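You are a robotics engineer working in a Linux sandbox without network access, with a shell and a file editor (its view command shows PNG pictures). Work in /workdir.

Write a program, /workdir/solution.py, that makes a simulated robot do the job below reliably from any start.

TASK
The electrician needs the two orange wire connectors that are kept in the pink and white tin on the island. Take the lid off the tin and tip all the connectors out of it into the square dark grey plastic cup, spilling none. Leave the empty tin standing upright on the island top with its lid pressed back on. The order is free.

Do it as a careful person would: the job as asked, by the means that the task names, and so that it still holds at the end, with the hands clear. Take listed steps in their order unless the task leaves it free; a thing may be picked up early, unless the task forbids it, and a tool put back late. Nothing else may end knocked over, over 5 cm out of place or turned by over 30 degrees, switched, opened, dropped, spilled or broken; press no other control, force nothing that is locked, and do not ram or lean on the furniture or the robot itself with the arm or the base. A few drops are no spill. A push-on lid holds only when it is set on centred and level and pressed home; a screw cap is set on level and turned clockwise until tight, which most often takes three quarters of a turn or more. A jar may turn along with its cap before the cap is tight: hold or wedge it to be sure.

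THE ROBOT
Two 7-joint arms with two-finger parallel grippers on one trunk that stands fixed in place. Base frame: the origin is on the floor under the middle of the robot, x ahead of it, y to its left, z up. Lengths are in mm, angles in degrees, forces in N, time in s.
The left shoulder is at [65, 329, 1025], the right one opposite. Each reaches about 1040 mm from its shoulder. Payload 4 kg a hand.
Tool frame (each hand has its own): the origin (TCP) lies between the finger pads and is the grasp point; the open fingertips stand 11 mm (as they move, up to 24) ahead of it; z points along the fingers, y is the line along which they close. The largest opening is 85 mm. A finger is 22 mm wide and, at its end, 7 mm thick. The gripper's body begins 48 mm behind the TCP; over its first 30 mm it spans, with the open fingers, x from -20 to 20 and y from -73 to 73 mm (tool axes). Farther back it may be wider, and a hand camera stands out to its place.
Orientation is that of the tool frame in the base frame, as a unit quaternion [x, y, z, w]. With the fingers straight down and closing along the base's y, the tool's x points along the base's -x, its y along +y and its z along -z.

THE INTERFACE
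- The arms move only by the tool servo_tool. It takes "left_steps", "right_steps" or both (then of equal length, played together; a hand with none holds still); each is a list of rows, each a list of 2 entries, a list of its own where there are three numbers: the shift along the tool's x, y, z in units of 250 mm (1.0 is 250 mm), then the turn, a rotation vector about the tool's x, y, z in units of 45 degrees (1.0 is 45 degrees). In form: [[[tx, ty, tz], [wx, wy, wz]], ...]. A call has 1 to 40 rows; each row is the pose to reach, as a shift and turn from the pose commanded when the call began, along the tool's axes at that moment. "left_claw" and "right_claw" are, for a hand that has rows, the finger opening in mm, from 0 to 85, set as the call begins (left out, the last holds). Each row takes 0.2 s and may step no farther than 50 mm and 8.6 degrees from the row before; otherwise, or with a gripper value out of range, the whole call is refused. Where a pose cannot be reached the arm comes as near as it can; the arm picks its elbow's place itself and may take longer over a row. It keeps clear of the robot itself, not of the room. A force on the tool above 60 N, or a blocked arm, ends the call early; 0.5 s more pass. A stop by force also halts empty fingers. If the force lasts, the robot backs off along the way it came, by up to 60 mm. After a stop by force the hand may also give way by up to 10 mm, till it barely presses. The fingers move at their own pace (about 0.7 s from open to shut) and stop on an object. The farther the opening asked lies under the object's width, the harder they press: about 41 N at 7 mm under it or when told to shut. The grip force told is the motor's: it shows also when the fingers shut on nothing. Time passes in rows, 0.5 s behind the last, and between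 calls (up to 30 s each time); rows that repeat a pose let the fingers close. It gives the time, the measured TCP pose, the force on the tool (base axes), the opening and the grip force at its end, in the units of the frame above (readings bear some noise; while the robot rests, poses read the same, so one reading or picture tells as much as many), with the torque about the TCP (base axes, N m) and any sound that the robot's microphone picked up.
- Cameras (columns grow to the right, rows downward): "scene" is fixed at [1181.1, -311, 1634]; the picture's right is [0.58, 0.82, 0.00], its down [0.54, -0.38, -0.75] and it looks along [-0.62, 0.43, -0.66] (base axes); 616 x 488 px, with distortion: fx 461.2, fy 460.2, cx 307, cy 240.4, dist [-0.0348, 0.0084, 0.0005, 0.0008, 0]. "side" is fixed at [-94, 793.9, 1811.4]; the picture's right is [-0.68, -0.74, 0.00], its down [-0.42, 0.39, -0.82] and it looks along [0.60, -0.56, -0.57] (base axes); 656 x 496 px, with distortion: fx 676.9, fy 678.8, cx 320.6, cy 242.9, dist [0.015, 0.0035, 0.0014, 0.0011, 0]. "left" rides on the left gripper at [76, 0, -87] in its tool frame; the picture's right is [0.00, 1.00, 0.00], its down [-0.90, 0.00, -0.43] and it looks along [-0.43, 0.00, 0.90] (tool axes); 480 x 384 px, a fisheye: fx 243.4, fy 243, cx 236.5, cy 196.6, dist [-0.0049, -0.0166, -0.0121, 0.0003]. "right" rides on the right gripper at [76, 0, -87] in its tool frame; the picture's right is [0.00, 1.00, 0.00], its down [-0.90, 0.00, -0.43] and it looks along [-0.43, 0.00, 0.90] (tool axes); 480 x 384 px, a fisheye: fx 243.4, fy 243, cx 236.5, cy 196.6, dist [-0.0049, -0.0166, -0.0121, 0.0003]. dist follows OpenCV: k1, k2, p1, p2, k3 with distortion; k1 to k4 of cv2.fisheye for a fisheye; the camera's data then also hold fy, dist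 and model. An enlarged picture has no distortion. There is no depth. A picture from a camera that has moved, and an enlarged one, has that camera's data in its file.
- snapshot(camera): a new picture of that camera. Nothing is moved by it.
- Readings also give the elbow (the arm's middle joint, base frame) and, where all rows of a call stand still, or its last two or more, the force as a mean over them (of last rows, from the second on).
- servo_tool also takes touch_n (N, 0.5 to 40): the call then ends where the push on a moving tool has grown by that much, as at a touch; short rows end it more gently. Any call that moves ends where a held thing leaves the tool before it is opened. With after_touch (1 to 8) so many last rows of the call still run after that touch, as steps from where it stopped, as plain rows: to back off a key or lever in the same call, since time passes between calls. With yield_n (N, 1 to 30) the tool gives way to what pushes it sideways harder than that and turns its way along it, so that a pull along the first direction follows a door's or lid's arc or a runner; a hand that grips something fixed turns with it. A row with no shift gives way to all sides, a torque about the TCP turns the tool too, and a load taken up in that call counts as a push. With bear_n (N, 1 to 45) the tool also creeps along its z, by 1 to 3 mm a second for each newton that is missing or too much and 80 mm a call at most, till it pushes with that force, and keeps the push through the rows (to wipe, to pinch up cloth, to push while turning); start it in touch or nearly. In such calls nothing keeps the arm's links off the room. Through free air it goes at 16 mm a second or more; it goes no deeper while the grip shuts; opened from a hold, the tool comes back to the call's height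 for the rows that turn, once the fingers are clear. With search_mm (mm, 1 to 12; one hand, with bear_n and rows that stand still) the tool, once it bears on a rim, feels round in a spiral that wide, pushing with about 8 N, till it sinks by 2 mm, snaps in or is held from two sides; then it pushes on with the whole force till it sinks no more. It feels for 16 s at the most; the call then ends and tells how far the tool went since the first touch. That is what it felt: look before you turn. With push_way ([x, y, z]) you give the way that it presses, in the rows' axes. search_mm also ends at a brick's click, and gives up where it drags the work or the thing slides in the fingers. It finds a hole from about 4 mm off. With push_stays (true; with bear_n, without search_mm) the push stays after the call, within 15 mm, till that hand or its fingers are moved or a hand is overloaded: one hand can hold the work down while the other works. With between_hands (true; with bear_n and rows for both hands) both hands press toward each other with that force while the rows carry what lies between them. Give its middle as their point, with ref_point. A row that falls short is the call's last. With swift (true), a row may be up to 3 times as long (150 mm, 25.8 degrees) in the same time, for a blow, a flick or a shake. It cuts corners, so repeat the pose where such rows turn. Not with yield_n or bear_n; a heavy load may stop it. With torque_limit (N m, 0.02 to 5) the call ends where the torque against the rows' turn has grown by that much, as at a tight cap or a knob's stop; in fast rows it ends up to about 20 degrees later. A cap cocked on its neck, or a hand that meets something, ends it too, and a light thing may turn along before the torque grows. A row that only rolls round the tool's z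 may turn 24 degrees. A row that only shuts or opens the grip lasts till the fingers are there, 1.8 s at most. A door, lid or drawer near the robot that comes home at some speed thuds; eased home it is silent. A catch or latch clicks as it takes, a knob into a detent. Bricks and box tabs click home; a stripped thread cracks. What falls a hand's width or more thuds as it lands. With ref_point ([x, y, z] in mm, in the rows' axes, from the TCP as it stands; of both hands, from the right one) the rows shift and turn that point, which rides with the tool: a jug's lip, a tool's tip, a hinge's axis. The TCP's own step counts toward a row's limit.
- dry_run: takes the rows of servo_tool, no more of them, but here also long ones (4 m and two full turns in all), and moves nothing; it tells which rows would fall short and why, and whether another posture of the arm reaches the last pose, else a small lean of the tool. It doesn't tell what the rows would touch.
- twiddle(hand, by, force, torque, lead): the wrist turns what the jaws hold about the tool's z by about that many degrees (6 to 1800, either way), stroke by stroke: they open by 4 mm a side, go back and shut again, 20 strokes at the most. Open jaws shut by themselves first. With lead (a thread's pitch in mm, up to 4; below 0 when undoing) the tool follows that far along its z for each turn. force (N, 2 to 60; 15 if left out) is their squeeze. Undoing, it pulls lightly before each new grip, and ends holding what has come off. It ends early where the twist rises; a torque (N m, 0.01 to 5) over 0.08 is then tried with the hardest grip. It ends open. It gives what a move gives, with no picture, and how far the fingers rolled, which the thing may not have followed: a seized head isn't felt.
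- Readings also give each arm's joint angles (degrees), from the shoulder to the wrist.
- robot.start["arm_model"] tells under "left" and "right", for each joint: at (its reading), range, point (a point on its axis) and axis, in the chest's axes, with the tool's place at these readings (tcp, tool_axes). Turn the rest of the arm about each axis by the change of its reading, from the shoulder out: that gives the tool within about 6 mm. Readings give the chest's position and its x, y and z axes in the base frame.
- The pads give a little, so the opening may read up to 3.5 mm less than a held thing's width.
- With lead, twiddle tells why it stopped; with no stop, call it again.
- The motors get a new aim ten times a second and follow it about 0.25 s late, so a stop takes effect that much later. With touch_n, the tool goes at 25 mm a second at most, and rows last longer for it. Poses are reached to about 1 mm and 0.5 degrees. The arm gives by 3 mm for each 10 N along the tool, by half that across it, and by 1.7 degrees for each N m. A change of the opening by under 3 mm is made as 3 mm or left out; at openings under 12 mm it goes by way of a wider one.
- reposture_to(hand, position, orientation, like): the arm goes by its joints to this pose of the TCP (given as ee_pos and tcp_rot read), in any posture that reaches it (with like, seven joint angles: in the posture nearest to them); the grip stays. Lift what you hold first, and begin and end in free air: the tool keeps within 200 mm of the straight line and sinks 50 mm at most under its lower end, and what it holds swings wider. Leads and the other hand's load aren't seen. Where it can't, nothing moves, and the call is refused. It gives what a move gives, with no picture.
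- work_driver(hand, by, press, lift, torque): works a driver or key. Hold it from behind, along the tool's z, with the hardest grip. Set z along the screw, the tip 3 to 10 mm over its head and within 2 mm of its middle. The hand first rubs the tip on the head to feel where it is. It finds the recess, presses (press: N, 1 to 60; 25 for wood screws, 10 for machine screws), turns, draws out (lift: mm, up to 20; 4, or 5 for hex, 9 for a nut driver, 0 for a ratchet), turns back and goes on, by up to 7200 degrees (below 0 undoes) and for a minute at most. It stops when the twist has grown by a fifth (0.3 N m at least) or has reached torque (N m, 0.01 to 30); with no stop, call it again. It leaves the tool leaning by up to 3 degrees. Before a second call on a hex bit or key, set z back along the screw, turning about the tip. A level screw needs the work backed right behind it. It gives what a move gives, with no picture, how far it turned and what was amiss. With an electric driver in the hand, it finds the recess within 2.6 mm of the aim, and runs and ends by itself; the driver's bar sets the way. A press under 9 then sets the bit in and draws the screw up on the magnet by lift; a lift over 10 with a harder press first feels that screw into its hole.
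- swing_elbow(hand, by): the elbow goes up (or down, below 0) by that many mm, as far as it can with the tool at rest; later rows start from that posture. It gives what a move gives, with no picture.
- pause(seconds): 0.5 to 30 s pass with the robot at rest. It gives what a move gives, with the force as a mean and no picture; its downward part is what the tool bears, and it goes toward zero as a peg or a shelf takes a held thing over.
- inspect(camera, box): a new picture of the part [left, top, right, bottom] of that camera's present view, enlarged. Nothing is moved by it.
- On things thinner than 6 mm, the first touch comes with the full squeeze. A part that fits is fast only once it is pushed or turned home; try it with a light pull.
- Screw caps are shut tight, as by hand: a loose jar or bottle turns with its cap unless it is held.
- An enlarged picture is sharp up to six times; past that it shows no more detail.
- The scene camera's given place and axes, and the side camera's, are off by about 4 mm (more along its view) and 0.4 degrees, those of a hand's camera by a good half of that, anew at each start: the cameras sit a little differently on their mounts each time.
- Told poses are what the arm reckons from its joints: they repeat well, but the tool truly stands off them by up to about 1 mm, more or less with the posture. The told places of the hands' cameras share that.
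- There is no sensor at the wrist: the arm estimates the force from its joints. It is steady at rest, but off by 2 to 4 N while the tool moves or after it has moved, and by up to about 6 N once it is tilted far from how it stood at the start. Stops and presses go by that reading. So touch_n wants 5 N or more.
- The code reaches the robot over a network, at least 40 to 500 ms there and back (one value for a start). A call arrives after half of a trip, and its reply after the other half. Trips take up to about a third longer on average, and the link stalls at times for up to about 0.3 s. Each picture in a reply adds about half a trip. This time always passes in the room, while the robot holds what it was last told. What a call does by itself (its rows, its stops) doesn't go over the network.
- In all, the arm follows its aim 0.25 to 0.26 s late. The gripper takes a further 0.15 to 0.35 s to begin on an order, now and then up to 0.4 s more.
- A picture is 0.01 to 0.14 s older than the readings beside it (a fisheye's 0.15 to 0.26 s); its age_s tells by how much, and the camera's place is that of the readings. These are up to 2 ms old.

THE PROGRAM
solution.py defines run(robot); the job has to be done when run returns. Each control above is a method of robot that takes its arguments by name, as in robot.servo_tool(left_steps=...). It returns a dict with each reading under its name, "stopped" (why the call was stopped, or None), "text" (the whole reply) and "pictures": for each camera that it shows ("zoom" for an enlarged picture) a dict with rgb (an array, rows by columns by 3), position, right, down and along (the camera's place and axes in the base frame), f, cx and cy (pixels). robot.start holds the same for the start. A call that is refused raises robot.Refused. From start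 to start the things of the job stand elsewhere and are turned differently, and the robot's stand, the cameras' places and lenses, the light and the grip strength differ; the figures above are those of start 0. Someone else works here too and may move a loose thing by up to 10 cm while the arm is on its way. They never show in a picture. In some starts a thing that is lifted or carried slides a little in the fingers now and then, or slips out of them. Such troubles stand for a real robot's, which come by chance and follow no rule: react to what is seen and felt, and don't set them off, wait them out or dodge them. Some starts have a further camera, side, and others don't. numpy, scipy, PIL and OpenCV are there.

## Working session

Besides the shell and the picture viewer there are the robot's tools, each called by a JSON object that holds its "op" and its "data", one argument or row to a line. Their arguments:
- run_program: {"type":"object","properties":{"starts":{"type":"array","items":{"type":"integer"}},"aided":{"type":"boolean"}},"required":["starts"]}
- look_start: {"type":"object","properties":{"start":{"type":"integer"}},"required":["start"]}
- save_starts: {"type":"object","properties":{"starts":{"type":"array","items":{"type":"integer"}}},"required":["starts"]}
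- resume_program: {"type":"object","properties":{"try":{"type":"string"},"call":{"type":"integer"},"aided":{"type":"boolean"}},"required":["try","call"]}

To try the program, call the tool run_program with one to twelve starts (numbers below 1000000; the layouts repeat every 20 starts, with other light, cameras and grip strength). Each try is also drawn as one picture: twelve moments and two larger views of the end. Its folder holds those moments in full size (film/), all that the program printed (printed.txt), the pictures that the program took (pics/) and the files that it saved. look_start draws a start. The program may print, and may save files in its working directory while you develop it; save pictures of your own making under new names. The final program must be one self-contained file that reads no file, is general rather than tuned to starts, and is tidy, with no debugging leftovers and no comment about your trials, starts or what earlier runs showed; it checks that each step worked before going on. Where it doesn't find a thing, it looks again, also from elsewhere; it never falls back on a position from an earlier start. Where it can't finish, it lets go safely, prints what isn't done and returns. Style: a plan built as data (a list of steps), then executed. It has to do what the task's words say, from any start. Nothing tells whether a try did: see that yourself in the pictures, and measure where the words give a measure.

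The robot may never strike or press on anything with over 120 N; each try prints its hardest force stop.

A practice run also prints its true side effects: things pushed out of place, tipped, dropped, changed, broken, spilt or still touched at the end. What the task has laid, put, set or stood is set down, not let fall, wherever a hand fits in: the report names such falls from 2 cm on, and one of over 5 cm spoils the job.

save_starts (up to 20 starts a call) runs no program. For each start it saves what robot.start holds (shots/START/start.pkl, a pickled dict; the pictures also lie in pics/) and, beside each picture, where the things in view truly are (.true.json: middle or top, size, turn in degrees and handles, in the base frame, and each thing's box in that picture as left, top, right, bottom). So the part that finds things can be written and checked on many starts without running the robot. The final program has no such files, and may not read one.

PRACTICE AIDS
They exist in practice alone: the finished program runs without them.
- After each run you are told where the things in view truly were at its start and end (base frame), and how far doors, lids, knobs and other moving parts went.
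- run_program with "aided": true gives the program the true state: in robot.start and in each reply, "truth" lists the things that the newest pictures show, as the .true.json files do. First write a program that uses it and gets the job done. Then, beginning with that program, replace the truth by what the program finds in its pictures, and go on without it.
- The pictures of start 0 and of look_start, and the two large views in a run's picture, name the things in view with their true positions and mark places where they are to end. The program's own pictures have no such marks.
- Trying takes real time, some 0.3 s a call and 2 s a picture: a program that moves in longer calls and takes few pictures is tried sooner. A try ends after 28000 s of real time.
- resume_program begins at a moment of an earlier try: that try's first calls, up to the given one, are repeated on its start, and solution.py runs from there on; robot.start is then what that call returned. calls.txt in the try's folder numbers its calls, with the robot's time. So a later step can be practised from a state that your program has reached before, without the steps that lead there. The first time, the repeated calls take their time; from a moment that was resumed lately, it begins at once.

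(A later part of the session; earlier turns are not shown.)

```bash
cd /workdir; python3 -c "
import json,pickle
for i in range(20):
    s=pickle.load(open(f'shots/{i}/start.pkl','rb'))
    t=json.load(open(f'shots/{i}/pics/000_scene.true.json'))
    print(i, list(s['pictures']), s['left_ee_pos'], s['right_ee_pos'], s['chest position'] if 'chest position' in s else None, s['pictures']['scene']['position'])
    print('   ',t)
" | cut -c1-1500
```

```text
0 ['scene', 'right', 'left', 'side'] [315.6, 204.6, 1236.9] [368.8, -73.7, 1236.1] [0.0, 0.2, 1024.9] [1181.1 -311.  1634. ]
    {'time_s': 0.0, 'things': [{'name': 'tea tin', 'centre': [581.0, 210.0, 946.0], 'size': [74.0, 74.0, 113.0], 'yaw': 90.0, 'tilt': 0, 'foot_top_z': [890.0, 1003.0], 'box': [321, 225, 364, 272]}, {'name': 'parts cup', 'centre': [719.0, 301.0, 932.0], 'size': [105.0, 100.0, 85.0], 'yaw': 9.0, 'tilt': 0, 'foot_top_z': [890.0, 975.0], 'box': [384, 227, 450, 294]}, {'name': 'island top', 'top': [1000.0, 0.0, 890.0], 'size': [2200.0, 920.0], 'yaw': 90.0}, {'name': 'lid', 'centre': [581.0, 210.0, 997.0], 'size': [82.0, 82.0, 18.0], 'yaw': 90.0, 'tilt': 0, 'foot_top_z': [988.0, 1006.0], 'box': [321, 207, 365, 240]}, {'name': 'fitting list', 'centre': [575.0, -95.0, 893.0], 'corners': [[448.0, 28.0, 893.0], [487.0, -248.0, 893.0], [701.0, -218.0, 893.0], [662.0, 58.0, 893.0]], 'top_z': 894.0, 'own_corners': [[662.0, 58.0, 893.0], [448.0, 28.0, 893.0], [487.0, -248.0, 893.0], [701.0, -218.0, 893.0]], 'lies_open': 1.0, 'box': [138, 256, 309, 389]}, {'name': 'clipboard', 'centre': [577.0, -113.0, 896.0], 'size': [230.0, 320.0, 12.0], 'yaw': -172.0, 'tilt': 0, 'foot_top_z': [890.0, 902.0], 'box': [119, 256, 311, 406]}, {'name': 'first clipboard clip', 'centre': [597.0, -254.0, 908.0], 'handles': [[600.0, -271.0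, 922.0]], 'moves': 'turns', 'axis': [0.99, 0.14, 0.0], 'pivot': [597.0, -253.0, 906.0], 'now': -0.0, 'shut_open': [0.0, 30.0], 'box': [134, 336, 178, 374]}]}
1 ['scene', 'right', 'left', 'side'] [320.1, 197.8, 1235.9] [369.7, -72.0, 1236.4] [-0.1, 0.1, 1024.7] [ 1.2552e+03 -5.0000e-01  1.7300e+03]
    {'time_s': 0.0, 'things': [{'name': 'tea tin', 'centre': [630.0, 202.0, 946.0], 'size': [74.0, 74.0, 113.0], 'yaw': 90.0, 'tilt': 0, 'foot_top_z': [890.0, 1003.0], 'box': [344, 235, 385, 283]}, {'name': 'parts cup', 'centre': [814.0, 169.0, 932.0], 'size': [105.0, 100.0, 85.0], 'yaw': 46.0, 'tilt': 0, 'foot_top_z': [890.0, 975.0], 'box': [331, 289, 405, 367]}, {'name': 'island top', 'top': [1000.0, -50.0, 890.0], 'size': [2200.0, 920.0], 'yaw': 90.0}, {'name': 'lid', 'centre': [630.0, 202.0, 997.0], 'size': [82.0, 82.0, 18.0], 'yaw': 90.0, 'tilt': 0, 'foot_top_z': [988.0, 1006.0], 'box': [347, 221, 387, 255]}, {'name': 'fitting list', 'centre': [575.0, -145.0, 893.0], 'corners': [[448.0, -22.0, 893.0], [487.0, -298.0, 893.0], [701.0, -268.0, 893.0], [662.0, 8.0, 893.0]], 'top_z': 894.0, 'own_corners': [[662.0, 8.0, 893.0], [448.0, -22.0, 893.0], [487.0, -298.0, 893.0], [701.0, -268.0, 893.0]], 'lies_open': 1.0, 'box': [147, 218, 278, 314]}, {'name': 'clipboard', 'centre': [577.0, -163.0, 896.0], 'size': [230.0, 320.0, 12.0], 'yaw': -172.0, 'tilt': 0, 'foot_top_z': [890.0, 902.0], 'box': [130, 216, 280, 320]}]}
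2 ['scene', 'right', 'left', 'side'] [325.4, 188.2, 1236.3] [358.9, -110.6, 1235.6] [0.1, -0.1, 1024.9] [ 155.2  559.5 1549.4]
    {'time_s': 0.0, 'things': [{'name': 'tea tin', 'centre': [572.0, 160.0, 946.0], 'size': [74.0, 74.0, 113.0], 'yaw': 90.0, 'tilt': 0, 'foot_top_z': [890.0, 1003.0], 'box': [224, 377, 292, 450]}, {'name': 'parts cup', 'centre': [804.0, 39.0, 932.0], 'size': [105.0, 100.0, 85.0], 'yaw': 48.0, 'tilt': 0, 'foot_top_z': [890.0, 975.0], 'box': [179, 267, 244, 338]}, {'name': 'island top', 'top': [1000.0, -50.0, 890.0], 'size': [2200.0, 920.0], 'yaw': 90.0}, {'name': 'lid', 'centre': [572.0, 160.0, 997.0], 'size': [82.0, 82.0, 18.0], 'yaw': 90.0, 'tilt': 0, 'foot_top_z': [988.0, 1006.0], 'box': [222, 344, 292, 402]}, {'name': 'fitting list', 'centre': [575.0, -145.0, 893.0], 'corners': [[448.0, -22.0, 893.0], [487.0, -298.0, 893.0], [701.0, -268.0, 893.0], [662.0, 8.0, 893.0]], 'top_z': 894.0, 'own_corners': [[662.0, 8.0, 893.0], [448.0, -22.0, 893.0], [487.0, -298.0, 893.0], [701.0, -268.0, 893.0]], 'lies_open': 1.0, 'box': [283, 270, 450, 392]}, {'name': 'clipboard', 'centre': [577.0, -163.0, 896.0], 'size': [230.0, 320.0, 12.0], 'yaw': -172.0, 'tilt': 0, 'foot_top_z': [890.0, 902.0], 'box': [279, 261, 462, 395]}, {'name': 'first clipboard clip', 'centre': [597.0, -304.0, 908.0], 'handles': [[600.0, -321.0, 922.0]], 'moves': 'turns', 'axis': [0.99, 0.14, 0.0], 'pivot': [597.0, -303.0, 906.0], 'now': -0.0, 'shut_open': [0.0, 30.0], 'box': [408, 278, 421, 286]}]}
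3 ['scene', 'right', 'left', 'side'] [313.7, 208.4, 1236.3] [376.4, -21.0, 1236.9] [0.1, 0.1, 1024.8] [ 228.7  450.  1805.3]
    {'time_s': 0.0, 'things': [{'name': 'tea tin', 'centre': [630.0, 282.0, 946.0], 'size': [74.0, 74.0, 113.0], 'yaw': 90.0, 'tilt': 0, 'foot_top_z': [890.0, 1003.0], 'box': [245, 344, 297, 389]}, {'name': 'parts cup', 'centre': [905.0, 295.0, 932.0], 'size': [105.0, 100.0, 85.0], 'yaw': 12.0, 'tilt': 0, 'foot_top_z': [890.0, 975.0], 'box': [165, 216, 234, 290]}, {'name': 'island top', 'top': [1000.0, -50.0, 890.0], 'size': [2200.0, 920.0], 'yaw': 90.0}, {'name': 'lid', 'centre': [630.0, 282.0, 997.0], 'size': [82.0, 82.0, 18.0], 'yaw': 90.0, 'tilt': 0, 'foot_top_z': [988.0, 1006.0], 'box': [243, 313, 297, 366]}, {'name': 'fitting list', 'centre': [575.0, -145.0, 893.0], 'corners': [[448.0, -22.0, 893.0], [487.0, -298.0, 893.0], [701.0, -268.0, 893.0], [662.0, 8.0, 893.0]], 'top_z': 894.0, 'own_corners': [[662.0, 8.0, 893.0], [448.0, -22.0, 893.0], [487.0, -298.0, 893.0], [701.0, -268.0, 893.0]], 'lies_open': 1.0, 'box': [381, 225, 485, 341]}, {'name': 'clipboard', 'centre': [577.0, -163.0, 896.0], 'size': [230.0, 320.0, 12.0], 'yaw': -172.0, 'tilt': 0, 'foot_top_z': [890.0, 902.0], 'box': [378, 215, 482, 342]}]}
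4 ['scene', 'right', 'left', 'side'] [313.0, 208.7, 1236.0] [360.8, -105.3, 1235.9] [0.0, -0.1, 1024.8] [1189.2  256.4 1756.2]
    {'time_s': 0.0, 'things': [{'name': 'tea tin', 'centre': [554.0, 160.0, 946.0], 'size': [74.0, 74.0, 113.0], 'yaw': 90.0, 'tilt': 0, 'foot_top_z': [890.0, 1003.0], 'box': [370, 264, 418, 305]}, {'name': 'parts cup', 'centre': [816.0, 142.0, 932.0], 'size': [105.0, 100.0, 85.0], 'yaw': 107.0, 'tilt': 0, 'foot_top_z': [890.0, 975.0], 'box': [300, 340, 373, 420]}, {'name': 'island top', 'top': [1000.0, -50.0, 890.0], 'size': [2200.0, 920.0], 'yaw': 90.0}, {'name': 'lid', 'centre': [554.0, 160.0, 997.0], 'size': [82.0, 82.0, 18.0], 'yaw': 90.0, 'tilt': 0, 'foot_top_z': [988.0, 1006.0], 'box': [375, 232, 424, 275]}, {'name': 'fitting list', 'centre': [575.0, -145.0, 893.0], 'corners': [[448.0, -22.0, 893.0], [487.0, -298.0, 893.0], [701.0, -268.0, 893.0], [662.0, 8.0, 893.0]], 'top_z': 894.0, 'own_corners': [[662.0, 8.0, 893.0], [448.0, -22.0, 893.0], [487.0, -298.0, 893.0], [701.0, -268.0, 893.0]], 'lies_open': 1.0, 'box': [175, 199, 330, 300]}, {'name': 'clipboard', 'centre': [577.0, -163.0, 896.0], 'size': [230.0, 320.0, 12.0], 'yaw': -172.0, 'tilt': 0, 'foot_top_z': [890.0, 902.0], 'box': [156, 194, 332, 304]}]}
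5 ['scene', 'right', 'left', 'side'] [299.9, 227.0, 1236.0] [375.6, -19.1, 1236.2] [-0.0, 0.1, 1024.8] [  13.7  587.6 2053.4]
    {'time_s': 0.0, 'things': [{'name': 'tea tin', 'centre': [630.0, 302.0, 946.0], 'size': [74.0, 74.0, 113.0], 'yaw': 90.0, 'tilt': 0, 'foot_top_z': [890.0, 1003.0], 'box': [186, 354, 238, 398]}, {'name': 'parts cup', 'centre': [780.0, 180.0, 932.0], 'size': [105.0, 100.0, 85.0], 'yaw': -141.0, 'tilt': 0, 'foot_top_z': [890.0, 975.0], 'box': [184, 255, 244, 317]}, {'name': 'island top', 'top': [1000.0, 0.0, 890.0], 'size': [2200.0, 920.0], 'yaw': 90.0}, {'name': 'fitting list', 'centre': [575.0, -95.0, 893.0], 'corners': [[448.0, 28.0, 893.0], [487.0, -248.0, 893.0], [701.0, -218.0, 893.0], [662.0, 58.0, 893.0]], 'top_z': 894.0, 'own_corners': [[662.0, 58.0, 893.0], [448.0, 28.0, 893.0], [487.0, -248.0, 893.0], [701.0, -218.0, 893.0]], 'lies_open': 1.0, 'box': [294, 258, 445, 329]}, {'name': 'lid', 'centre': [630.0, 302.0, 997.0], 'size': [82.0, 82.0, 18.0], 'yaw': 90.0, 'tilt': 0, 'foot_top_z': [988.0, 1006.0], 'box': [183, 325, 234, 374]}, {'name': 'clipboard', 'centre': [577.0, -113.0, 896.0], 'size': [230.0, 320.0, 12.0], 'yaw': -172.0, 'tilt': 0, 'foot_top_z': [890.0, 902.0], 'box': [292, 255, 456, 331]}]}
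6 ['scene', 'right', 'left', 'side'] [316.9, 203.7, 1235.9] [369.4, -70.8, 1236.0] [-0.1, 0.0, 1024.7] [1369.7  105.3 1610.6]
    {'time_s': 0.0, 'things': [{'name': 'tea tin', 'centre': [630.0, 277.0, 946.0], 'size': [74.0, 74.0, 113.0], 'yaw': 90.0, 'tilt': 0, 'foot_top_z': [890.0, 1003.0], 'box': [397, 248, 446, 302]}, {'name': 'parts cup', 'centre': [881.0, 105.0, 932.0], 'size': [105.0, 100.0, 85.0], 'yaw': 22.0, 'tilt': 0, 'foot_top_z': [890.0, 975.0], 'box': [286, 329, 373, 424]}, {'name': 'island top', 'top': [1000.0, -50.0, 890.0], 'size': [2200.0, 920.0], 'yaw': 90.0}, {'name': 'lid', 'centre': [630.0, 277.0, 997.0], 'size': [82.0, 82.0, 18.0], 'yaw': 90.0, 'tilt': 0, 'foot_top_z': [988.0, 1006.0], 'box': [402, 230, 448, 265]}, {'name': 'fitting list', 'centre': [575.0, -145.0, 893.0], 'corners': [[448.0, -22.0, 893.0], [487.0, -298.0, 893.0], [701.0, -268.0, 893.0], [662.0, 8.0, 893.0]], 'top_z': 894.0, 'own_corners': [[662.0, 8.0, 893.0], [448.0, -22.0, 893.0], [487.0, -298.0, 893.0], [701.0, -268.0, 893.0]], 'lies_open': 1.0, 'box': [134, 227, 279, 305]}, {'name': 'clipboard', 'centre': [577.0, -163.0, 896.0], 'size': [230.0, 320.0, 12.0], 'yaw': -172.0, 'tilt': 0, 'foot_top_z': [890.0, 902.0], 'box': [113, 225, 281, 310]}]}
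7 ['scene', 'right', 'left', 'side'] [373.5, 335.1, 1129.2] [288.0, -358.2, 1235.9] [-0.2, 0.1, 1024.6] [1165.7 -778.2 1743.3]
    {'time_s': 0.0, 'things': [{'name': 'tea tin', 'centre': [573.0, -277.0, 946.0], 'size': [74.0, 74.0, 113.0], 'yaw': 45.0, 'tilt': 0, 'foot_top_z': [890.0, 1003.0], 'box': [324, 251, 361, 288]}, {'name': 'parts cup', 'centre': [723.0, -514.0, 932.0], 'size': [105.0, 100.0, 85.0], 'yaw': -8.0, 'tilt': 0, 'foot_top_z': [890.0, 975.0], 'box': [249, 320, 327, 407]}, {'name': 'island top', 'top': [742.0, -743.0, 890.0], 'size': [2200.0, 920.0], 'yaw': 45.0}, {'name': 'lid', 'centre': [573.0, -277.0, 997.0], 'size': [82.0, 82.0, 18.0], 'yaw': 45.0, 'tilt': 0, 'foot_top_z': [988.0, 1006.0], 'box': [324, 222, 365, 256]}, {'name': 'fitting list', 'centre': [375.0, -509.0, 893.0], 'corners': [[372.0, -333.0, 893.0], [204.0, -555.0, 893.0], [377.0, -685.0, 893.0], [545.0, -463.0, 893.0]], 'top_z': 894.0, 'own_corners': [[545.0, -463.0, 893.0], [372.0, -333.0, 893.0], [204.0, -555.0, 893.0], [377.0, -685.0, 893.0]], 'lies_open': 1.0, 'box': [130, 228, 271, 302]}, {'name': 'clipboard', 'centre': [364.0, -523.0, 896.0], 'size': [230.0, 320.0, 12.0], 'yaw': 143.0, 'tilt': 0, 'foot_top_z': [890.0, 902.0], 'box': [111, 226, 273, 305]}, {'name': 'first clipboard clip', 'centre': [278.0, -637.0, 908.0], 'handles': [[267.0, -651.0, 922.0]], 'moves': 'turns', 'axis': [0.8, -0.6, 0.0], 'pivot': [278.0, -637.0, 906.0], 'now': -0.0, 'shut_open': [0.0, 30.0], 'box': [117, 240, 146, 279]}]}
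8 ['scene', 'right', 'left', 'side'] [320.9, 196.9, 1236.0] [369.1, -71.2, 1236.1] [-0.0, -0.0, 1024.9] [1209.8  265.2 1739.7]
    {'time_s': 0.0, 'things': [{'name': 'tea tin', 'centre': [579.0, 210.0, 946.0], 'size': [74.0, 74.0, 113.0], 'yaw': 90.0, 'tilt': 0, 'foot_top_z': [890.0, 1003.0], 'box': [378, 269, 423, 310]}, {'name': 'parts cup', 'centre': [742.0, 154.0, 932.0], 'size': [105.0, 100.0, 85.0], 'yaw': -112.0, 'tilt': 0, 'foot_top_z': [890.0, 975.0], 'box': [310, 291, 391, 378]}, {'name': 'island top', 'top': [1000.0, 0.0, 890.0], 'size': [2200.0, 920.0], 'yaw': 90.0}, {'name': 'lid', 'centre': [579.0, 210.0, 997.0], 'size': [82.0, 82.0, 18.0], 'yaw': 90.0, 'tilt': 0, 'foot_top_z': [988.0, 1006.0], 'box': [383, 237, 431, 280]}, {'name': 'fitting list', 'centre': [575.0, -95.0, 893.0], 'corners': [[448.0, 28.0, 893.0], [487.0, -248.0, 893.0], [701.0, -218.0, 893.0], [662.0, 58.0, 893.0]], 'top_z': 894.0, 'own_corners': [[662.0, 58.0, 893.0], [448.0, 28.0, 893.0], [487.0, -248.0, 893.0], [701.0, -218.0, 893.0]], 'lies_open': 1.0, 'box': [184, 202, 337, 299]}, {'name': 'clipboard', 'centre': [577.0, -113.0, 896.0], 'size': [230.0, 320.0, 12.0], 'yaw': -172.0, 'tilt': 0, 'foot_top_z': [890.0, 902.0], 'box': [167, 198, 339, 303]}, {'name': 'first clipboard clip', 'centre': [597.0, -254.0, 908.0], 'handles': [[600.0, -271.0, 922.0]], 'moves': 'turns', 'axis': [0.99, 0.14, 0.0], 'pivot': [597.0, -253.0, 906.0], 'now': -0.0, 'shut_open': [0.0, 30.0], 'box': [179, 213, 210, 252]}]}
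9 ['scene', 'right', 'left', 'side'] [310.8, 212.0, 1236.1] [361.2, -105.5, 1235.7] [-0.2, 0.1, 1024.6] [1428.3  515.4 1918.8]
    {'time_s': 0.0, 'things': [{'name': 'tea tin', 'centre': [593.0, 160.0, 946.0], 'size': [74.0, 74.0, 113.0], 'yaw': 90.0, 'tilt': 0, 'foot_top_z': [890.0, 1003.0], 'box': [358, 290, 405, 337]}, {'name': 'parts cup', 'centre': [840.0, 34.0, 932.0], 'size': [105.0, 100.0, 85.0], 'yaw': -19.0, 'tilt': 0, 'foot_top_z': [890.0, 975.0], 'box': [225, 320, 300, 400]}, {'name': 'island top', 'top': [1000.0, -50.0, 890.0], 'size': [2200.0, 920.0], 'yaw': 90.0}, {'name': 'lid', 'centre': [593.0, 160.0, 997.0], 'size': [82.0, 82.0, 18.0], 'yaw': 90.0, 'tilt': 0, 'foot_top_z': [988.0, 1006.0], 'box': [360, 266, 406, 306]}, {'name': 'fitting list', 'centre': [575.0, -145.0, 893.0], 'corners': [[448.0, -22.0, 893.0], [487.0, -298.0, 893.0], [701.0, -268.0, 893.0], [662.0, 8.0, 893.0]], 'top_z': 894.0, 'own_corners': [[662.0, 8.0, 893.0], [448.0, -22.0, 893.0], [487.0, -298.0, 893.0], [701.0, -268.0, 893.0]], 'lies_open': 1.0, 'box': [191, 220, 339, 312]}, {'name': 'clipboard', 'centre': [577.0, -163.0, 896.0], 'size': [230.0, 320.0, 12.0], 'yaw': -172.0, 'tilt': 0, 'foot_top_z': [890.0, 902.0], 'box': [176, 215, 341, 315]}]}
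10 ['scene', 'right', 'left', 'side'] [301.3, 225.3, 1260.2] [357.3, -117.9, 1236.3] [0.0, 0.1, 1024.9] [ 136.7  529.  1667.3]
    {'time_s': 0.0, 'things': [{'name': 'tea tin', 'centre': [565.0, 160.0, 946.0], 'size': [74.0, 74.0, 113.0], 'yaw': 90.0, 'tilt': 0, 'foot_top_z': [890.0, 1003.0], 'box': [256, 370, 325, 438]}, {'name': 'parts cup', 'centre': [722.0, 237.0, 932.0], 'size': [105.0, 100.0, 85.0], 'yaw': 46.0, 'tilt': 0, 'foot_top_z': [890.0, 975.0], 'box': [138, 315, 221, 400]}, {'name': 'island top', 'top': [1000.0, -50.0, 890.0], 'size': [2200.0, 920.0], 'yaw': 90.0}, {'name': 'lid', 'centre': [565.0, 160.0, 997.0], 'size': [82.0, 82.0, 18.0], 'yaw': 90.0, 'tilt': 0, 'foot_top_z': [988.0, 1006.0], 'box': [255, 334, 326, 396]}, {'name': 'fitting list', 'centre': [575.0, -145.0, 893.0], 'corners': [[448.0, -22.0, 893.0], [487.0, -298.0, 893.0], [701.0, -268.0, 893.0], [662.0, 8.0, 893.0]], 'top_z': 894.0, 'own_corners': [[662.0, 8.0, 893.0], [448.0, -22.0, 893.0], [487.0, -298.0, 893.0], [701.0, -268.0, 893.0]], 'lies_open': 1.0, 'box': [320, 261, 461, 388]}, {'name': 'clipboard', 'centre': [577.0, -163.0, 896.0], 'size': [230.0, 320.0, 12.0], 'yaw': -172.0, 'tilt': 0, 'foot_top_z': [890.0, 902.0], 'box': [316, 257, 464, 392]}, {'name': 'first clipboard clip', 'centre': [597.0, -304.0, 908.0], 'handles': [[600.0, -321.0, 922.0]], 'moves': 'turns', 'axis': [0.99, 0.14, 0.0], 'pivot': [597.0, -303.0, 906.0], 'now': -0.0, 'shut_open': [0.0, 30.0]}]}
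11 ['scene', 'right', 'left', 'side'] [337.1, 167.1, 1236.1] [367.6, -77.8, 1235.6] [-0.0, -0.0, 1024.8] [1284.9   34.2 1712.4]
    {'time_s': 0.0, 'things': [{'name': 'tea tin', 'centre': [630.0, 111.0, 946.0], 'size': [74.0, 74.0, 113.0], 'yaw': 90.0, 'tilt': 0, 'foot_top_z': [890.0, 1003.0], 'box': [293, 249, 330, 282]}, {'name': 'parts cup', 'centre': [797.0, 223.0, 932.0], 'size': [105.0, 100.0, 85.0], 'yaw': 75.0, 'tilt': 0, 'foot_top_z': [890.0, 975.0], 'box': [347, 279, 410, 349]}, {'name': 'island top', 'top': [1000.0, -50.0, 890.0], 'size': [2200.0, 920.0], 'yaw': 90.0}, {'name': 'lid', 'centre': [630.0, 111.0, 997.0], 'size': [82.0, 82.0, 18.0], 'yaw': 90.0, 'tilt': 0, 'foot_top_z': [988.0, 1006.0], 'box': [291, 219, 330, 253]}, {'name': 'fitting list', 'centre': [575.0, -145.0, 893.0], 'corners': [[448.0, -22.0, 893.0], [487.0, -298.0, 893.0], [701.0, -268.0, 893.0], [662.0, 8.0, 893.0]], 'top_z': 894.0, 'own_corners': [[662.0, 8.0, 893.0], [448.0, -22.0, 893.0], [487.0, -298.0, 893.0], [701.0, -268.0, 893.0]], 'lies_open': 1.0, 'box': [132, 214, 264, 307]}, {'name': 'clipboard', 'centre': [577.0, -163.0, 896.0], 'size': [230.0, 320.0, 12.0], 'yaw': -172.0, 'tilt': 0, 'foot_top_z': [890.0, 902.0], 'box': [114, 212, 266, 314]}]}
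12 ['scene', 'right', 'left', 'side'] [326.1, 187.8, 1235.8] [366.7, -83.6, 1235.9] [-0.1, -0.0, 1024.8] [1257.2  197.8 1700.4]
    {'time_s': 0.0, 'things': [{'name': 'tea tin', 'centre': [630.0, 109.0, 946.0], 'size': [74.0, 74.0, 113.0], 'yaw': 90.0, 'tilt': 0, 'foot_top_z': [890.0, 1003.0], 'box': [338, 274, 383, 315]}, {'name': 'parts cup', 'centre': [884.0, 121.0, 932.0], 'size': [105.0, 100.0, 85.0], 'yaw': -118.0, 'tilt': 0, 'foot_top_z': [890.0, 975.0], 'box': [288, 351, 379, 450]}, {'name': 'island top', 'top': [1000.0, -50.0, 890.0], 'size': [2200.0, 920.0], 'yaw': 90.0}, {'name': 'lid', 'centre': [630.0, 109.0, 997.0], 'size': [82.0, 82.0, 18.0], 'yaw': 90.0, 'tilt': 0, 'foot_top_z': [988.0, 1006.0], 'box': [340, 242, 386, 284]}, {'name': 'fitting list', 'centre': [575.0, -145.0, 893.0], 'corners': [[448.0, -22.0, 893.0], [487.0, -298.0, 893.0], [701.0, -268.0, 893.0], [662.0, 8.0, 893.0]], 'top_z': 894.0, 'own_corners': [[662.0, 8.0, 893.0], [448.0, -22.0, 893.0], [487.0, -298.0, 893.0], [701.0, -268.0, 893.0]], 'lies_open': 1.0, 'box': [172, 210, 321, 297]}, {'name': 'clipboard', 'centre': [577.0, -163.0, 896.0], 'size': [230.0, 320.0, 12.0], 'yaw': -172.0, 'tilt': 0, 'foot_top_z': [890.0, 902.0], 'box': [154, 206, 323, 300]}]}
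13 ['scene', 'right', 'left', 'side'] [318.2, 201.0, 1236.0] [363.1, -96.3, 1236.8] [-0.0, 0.1, 1025.0] [1488.3  -19.3 1985.9]
    {'time_s': 0.0, 'things': [{'name': 'tea tin', 'centre': [682.0, 210.0, 946.0], 'size': [74.0, 74.0, 113.0], 'yaw': 90.0, 'tilt': 0, 'foot_top_z': [890.0, 1003.0], 'box': [330, 258, 371, 305]}, {'name': 'parts cup', 'centre': [855.0, 270.0, 932.0], 'size': [105.0, 100.0, 85.0], 'yaw': -138.0, 'tilt': 0, 'foot_top_z': [890.0, 975.0], 'box': [364, 300, 437, 379]}, {'name': 'island top', 'top': [1000.0, 0.0, 890.0], 'size': [2200.0, 920.0], 'yaw': 90.0}, {'name': 'fitting list', 'centre': [575.0, -95.0, 893.0], 'corners': [[448.0, 28.0, 893.0], [487.0, -248.0, 893.0], [701.0, -218.0, 893.0], [662.0, 58.0, 893.0]], 'top_z': 894.0, 'own_corners': [[662.0, 58.0, 893.0], [448.0, 28.0, 893.0], [487.0, -248.0, 893.0], [701.0, -218.0, 893.0]], 'lies_open': 1.0, 'box': [135, 221, 277, 323]}, {'name': 'clipboard', 'centre': [577.0, -113.0, 896.0], 'size': [230.0, 320.0, 12.0], 'yaw': -172.0, 'tilt': 0, 'foot_top_z': [890.0, 902.0], 'box': [117, 220, 279, 331]}, {'name': 'first clipboard clip', 'centre': [597.0, -254.0, 908.0], 'handles': [[600.0, -271.0, 922.0]], 'moves': 'turns', 'axis': [0.99, 0.14, 0.0], 'pivot': [597.0, -253.0, 906.0], 'now': -0.0, 'shut_open': [0.0, 30.0], 'box': [115, 264, 141, 303]}, {'name': 'lid', 'centre': [682.0, 210.0, 997.0], 'size': [82.0, 82.0, 18.0], 'yaw': 90.0, 'tilt': 0, 'foot_top_z': [988.0, 1006.0], 'box': [330, 240, 372, 276]}]}
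14 ['scene', 'right', 'left', 'side'] [312.6, 209.5, 1236.1] [351.2, -135.7, 1236.4] [-0.0, 0.1, 1024.8] [1242.9 -933.4 1426.8]
    {'time_s': 0.0, 'things': [{'name': 'tea tin', 'centre': [630.0, 110.0, 946.0], 'size': [74.0, 74.0, 113.0], 'yaw': 90.0, 'tilt': 0, 'foot_top_z': [890.0, 1003.0], 'box': [299, 302, 346, 356]}, {'name': 'parts cup', 'centre': [818.0, 194.0, 932.0], 'size': [105.0, 100.0, 85.0], 'yaw': 120.0, 'tilt': 0, 'foot_top_z': [890.0, 975.0], 'box': [397, 303, 457, 362]}, {'name': 'island top', 'top': [1000.0, -50.0, 890.0], 'size': [2200.0, 920.0], 'yaw': 90.0}, {'name': 'lid', 'centre': [630.0, 110.0, 997.0], 'size': [82.0, 82.0, 18.0], 'yaw': 90.0, 'tilt': 0, 'foot_top_z': [988.0, 1006.0], 'box': [299, 286, 346, 310]}, {'name': 'fitting list', 'centre': [575.0, -145.0, 893.0], 'corners': [[448.0, -22.0, 893.0], [487.0, -298.0, 893.0], [701.0, -268.0, 893.0], [662.0, 8.0, 893.0]], 'top_z': 894.0, 'own_corners': [[662.0, 8.0, 893.0], [448.0, -22.0, 893.0], [487.0, -298.0, 893.0], [701.0, -268.0, 893.0]], 'lies_open': 1.0, 'box': [122, 348, 310, 442]}, {'name': 'clipboard', 'centre': [577.0, -163.0, 896.0], 'size': [230.0, 320.0, 12.0], 'yaw': -172.0, 'tilt': 0, 'foot_top_z': [890.0, 902.0], 'box': [102, 348, 314, 457]}, {'name': 'first clipboard clip', 'centre': [597.0, -304.0, 908.0], 'handles': [[600.0, -321.0, 922.0]], 'moves': 'turns', 'axis': [0.99, 0.14, 0.0], 'pivot': [597.0, -303.0, 906.0], 'now': -0.0, 'shut_open': [0.0, 30.0], 'box': [140, 416, 204, 434]}]}
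15 ['scene', 'right', 'left', 'side'] [323.7, 191.5, 1236.0] [350.5, -134.3, 1236.2] [0.0, -0.0, 1025.0] [ -37.5  573.4 1929.5]
    {'time_s': 0.0, 'things': [{'name': 'tea tin', 'centre': [588.0, 160.0, 946.0], 'size': [74.0, 74.0, 113.0], 'yaw': 90.0, 'tilt': 0, 'foot_top_z': [890.0, 1003.0], 'box': [228, 359, 280, 408]}, {'name': 'parts cup', 'centre': [899.0, 110.0, 932.0], 'size': [105.0, 100.0, 85.0], 'yaw': -153.0, 'tilt': 0, 'foot_top_z': [890.0, 975.0], 'box': [151, 245, 214, 308]}, {'name': 'island top', 'top': [1000.0, -50.0, 890.0], 'size': [2200.0, 920.0], 'yaw': 90.0}, {'name': 'lid', 'centre': [588.0, 160.0, 997.0], 'size': [82.0, 82.0, 18.0], 'yaw': 90.0, 'tilt': 0, 'foot_top_z': [988.0, 1006.0], 'box': [226, 330, 279, 378]}, {'name': 'fitting list', 'centre': [575.0, -145.0, 893.0], 'corners': [[448.0, -22.0, 893.0], [487.0, -298.0, 893.0], [701.0, -268.0, 893.0], [662.0, 8.0, 893.0]], 'top_z': 894.0, 'own_corners': [[662.0, 8.0, 893.0], [448.0, -22.0, 893.0], [487.0, -298.0, 893.0], [701.0, -268.0, 893.0]], 'lies_open': 1.0, 'box': [290, 290, 445, 378]}, {'name': 'clipboard', 'centre': [577.0, -163.0, 896.0], 'size': [230.0, 320.0, 12.0], 'yaw': -172.0, 'tilt': 0, 'foot_top_z': [890.0, 902.0], 'box': [287, 271, 456, 381]}, {'name': 'first clipboard clip', 'centre': [597.0, -304.0, 908.0], 'handles': [[600.0, -321.0, 922.0]], 'moves': 'turns', 'axis': [0.99, 0.14, 0.0], 'pivot': [597.0, -303.0, 906.0], 'now': -0.0, 'shut_open': [0.0, 30.0], 'box': [417, 257, 430, 283]}]}
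16 ['scene', 'right', 'left', 'side'] [296.4, 231.3, 1262.3] [373.7, -43.3, 1235.9] [0.0, -0.2, 1024.7] [1436.4  519.6 1956.8]
    {'time_s': 0.0, 'things': [{'name': 'tea tin', 'centre': [630.0, 226.0, 946.0], 'size': [74.0, 74.0, 113.0], 'yaw': 90.0, 'tilt': 0, 'foot_top_z': [890.0, 1003.0], 'box': [363, 310, 410, 354]}, {'name': 'parts cup', 'centre': [781.0, 249.0, 932.0], 'size': [105.0, 100.0, 85.0], 'yaw': -75.0, 'tilt': 0, 'foot_top_z': [890.0, 975.0], 'box': [330, 342, 397, 418]}, {'name': 'island top', 'top': [1000.0, -50.0, 890.0], 'size': [2200.0, 920.0], 'yaw': 90.0}, {'name': 'fitting list', 'centre': [575.0, -145.0, 893.0], 'corners': [[448.0, -22.0, 893.0], [487.0, -298.0, 893.0], [701.0, -268.0, 893.0], [662.0, 8.0, 893.0]], 'top_z': 894.0, 'own_corners': [[662.0, 8.0, 893.0], [448.0, -22.0, 893.0], [487.0, -298.0, 893.0], [701.0, -268.0, 893.0]], 'lies_open': 1.0, 'box': [180, 215, 325, 306]}, {'name': 'clipboard', 'centre': [577.0, -163.0, 896.0], 'size': [230.0, 320.0, 12.0], 'yaw': -172.0, 'tilt': 0, 'foot_top_z': [890.0, 902.0], 'box': [165, 210, 327, 310]}, {'name': 'lid', 'centre': [630.0, 226.0, 997.0], 'size': [82.0, 82.0, 18.0], 'yaw': 90.0, 'tilt': 0, 'foot_top_z': [988.0, 1006.0], 'box': [365, 285, 412, 325]}]}
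17 ['scene', 'right', 'left', 'side'] [318.5, 200.5, 1261.2] [355.7, -123.2, 1235.4] [0.1, -0.1, 1024.7] [1304.9 -264.  1598.7]
    {'time_s': 0.0, 'things': [{'name': 'tea tin', 'centre': [630.0, 204.0, 946.0], 'size': [74.0, 74.0, 113.0], 'yaw': 90.0, 'tilt': 0, 'foot_top_z': [890.0, 1003.0], 'box': [347, 225, 391, 274]}, {'name': 'parts cup', 'centre': [810.0, 163.0, 932.0], 'size': [105.0, 100.0, 85.0], 'yaw': 32.0, 'tilt': 0, 'foot_top_z': [890.0, 975.0], 'box': [364, 265, 435, 340]}, {'name': 'island top', 'top': [1000.0, -100.0, 890.0], 'size': [2200.0, 920.0], 'yaw': 90.0}, {'name': 'lid', 'centre': [630.0, 204.0, 997.0], 'size': [82.0, 82.0, 18.0], 'yaw': 90.0, 'tilt': 0, 'foot_top_z': [988.0, 1006.0], 'box': [349, 209, 393, 240]}, {'name': 'fitting list', 'centre': [575.0, -195.0, 893.0], 'corners': [[448.0, -72.0, 893.0], [487.0, -348.0, 893.0], [701.0, -318.0, 893.0], [662.0, -42.0, 893.0]], 'top_z': 894.0, 'own_corners': [[662.0, -42.0, 893.0], [448.0, -72.0, 893.0], [487.0, -348.0, 893.0], [701.0, -318.0, 893.0]], 'lies_open': 1.0, 'box': [112, 247, 273, 361]}, {'name': 'clipboard', 'centre': [577.0, -213.0, 896.0], 'size': [230.0, 320.0, 12.0], 'yaw': -172.0, 'tilt': 0, 'foot_top_z': [890.0, 902.0], 'box': [93, 245, 276, 374]}]}
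18 ['scene', 'right', 'left', 'side'] [338.5, 164.2, 1235.9] [369.4, -71.2, 1260.0] [0.0, -0.1, 1024.7] [1316.   302.1 1595. ]
    {'time_s': 0.0, 'things': [{'name': 'tea tin', 'centre': [580.0, 160.0, 946.0], 'size': [74.0, 74.0, 113.0], 'yaw': 90.0, 'tilt': 0, 'foot_top_z': [890.0, 1003.0], 'box': [394, 285, 449, 341]}, {'name': 'parts cup', 'centre': [864.0, 71.0, 932.0], 'size': [105.0, 100.0, 85.0], 'yaw': 112.0, 'tilt': 0, 'foot_top_z': [890.0, 975.0], 'box': [257, 359, 342, 456]}, {'name': 'island top', 'top': [1000.0, -50.0, 890.0], 'size': [2200.0, 920.0], 'yaw': 90.0}, {'name': 'lid', 'centre': [580.0, 160.0, 997.0], 'size': [82.0, 82.0, 18.0], 'yaw': 90.0, 'tilt': 0, 'foot_top_z': [988.0, 1006.0], 'box': [398, 255, 453, 299]}, {'name': 'fitting list', 'centre': [575.0, -145.0, 893.0], 'corners': [[448.0, -22.0, 893.0], [487.0, -298.0, 893.0], [701.0, -268.0, 893.0], [662.0, 8.0, 893.0]], 'top_z': 894.0, 'own_corners': [[662.0, 8.0, 893.0], [448.0, -22.0, 893.0], [487.0, -298.0, 893.0], [701.0, -268.0, 893.0]], 'lies_open': 1.0, 'box': [178, 230, 351, 325]}, {'name': 'clipboard', 'centre': [577.0, -163.0, 896.0], 'size': [230.0, 320.0, 12.0], 'yaw': -172.0, 'tilt': 0, 'foot_top_z': [890.0, 902.0], 'box': [158, 226, 353, 329]}]}
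19 ['scene', 'right', 'left', 'side'] [288.8, 241.2, 1235.8] [371.4, -59.7, 1235.8] [-0.0, -0.1, 1024.7] [ 129.7  418.1 1775. ]
    {'time_s': 0.0, 'things': [{'name': 'tea tin', 'centre': [583.0, 210.0, 946.0], 'size': [74.0, 74.0, 113.0], 'yaw': 90.0, 'tilt': 0, 'foot_top_z': [890.0, 1003.0], 'box': [224, 379, 288, 437]}, {'name': 'parts cup', 'centre': [847.0, 286.0, 932.0], 'size': [105.0, 100.0, 85.0], 'yaw': -151.0, 'tilt': 0, 'foot_top_z': [890.0, 975.0], 'box': [95, 260, 180, 345]}, {'name': 'island top', 'top': [1000.0, 0.0, 890.0], 'size': [2200.0, 920.0], 'yaw': 90.0}, {'name': 'lid', 'centre': [583.0, 210.0, 997.0], 'size': [82.0, 82.0, 18.0], 'yaw': 90.0, 'tilt': 0, 'foot_top_z': [988.0, 1006.0], 'box': [222, 343, 287, 405]}, {'name': 'fitting list', 'centre': [575.0, -95.0, 893.0], 'corners': [[448.0, 28.0, 893.0], [487.0, -248.0, 893.0], [701.0, -218.0, 893.0], [662.0, 58.0, 893.0]], 'top_z': 894.0, 'own_corners': [[662.0, 58.0, 893.0], [448.0, 28.0, 893.0], [487.0, -248.0, 893.0], [701.0, -218.0, 893.0]], 'lies_open': 1.0, 'box': [311, 308, 510, 360]}, {'name': 'clipboard', 'centre': [577.0, -113.0, 896.0], 'size': [230.0, 320.0, 12.0], 'yaw': -172.0, 'tilt': 0, 'foot_top_z': [890.0, 902.0], 'box': [307, 298, 524, 361]}, {'name': 'first clipboard clip', 'centre': [597.0, -254.0, 908.0], 'handles': [[600.0, -271.0, 922.0]], 'moves': 'turns', 'axis': [0.99, 0.14, 0.0], 'pivot': [597.0, -253.0, 906.0], 'now': -0.0, 'shut_open': [0.0, 30.0]}]}
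```

```bash
cd /workdir; mkdir -p dev; cat > dev/montage.py <<'E'
import sys
from PIL import Image, ImageDraw
def montage(files, out, cols=3, w=None, labels=None):
    ims=[Image.open(f).convert('RGB') if isinstance(f,str) else Image.fromarray(f) for f in files]
    W=w or max(i.width for i in ims)
    ims=[i.resize((W,int(i.height*W/i.width)),Image.LANCZOS) if w else i for i in ims]
    H=max(i.height for i in ims)
    rows=(len(ims)+cols-1)//cols
    M=Image.new('RGB',(W*cols,H*rows))
    for k,i in enumerate(ims):
        M.paste(i,((k%cols)*W,(k//cols)*H))
        t=labels[k] if labels else (files[k] if isinstance(files[k],str) else str(k))
        ImageDraw.Draw(M).text(((k%cols)*W+4,(k//cols)*H+4),str(t)[-50:],fill=(255,255,0))
    M.save(out)
if __name__=='__main__':
    montage(sys.argv[4:],sys.argv[1],int(sys.argv[2]),int(sys.argv[3]) or None)
E
python3 dev/montage.py dev/m1.png 4 500 $(for i in 0 1 2 3 4 5 6 7 8 9 10 11; do echo shots/$i/pics/000_scene.png; done)
python3 dev/montage.py dev/m2.png 4 500 $(for i in 12 13 14 15 16 17 18 19; do echo shots/$i/pics/000_scene.png; done)
```

```text
(no output)
```

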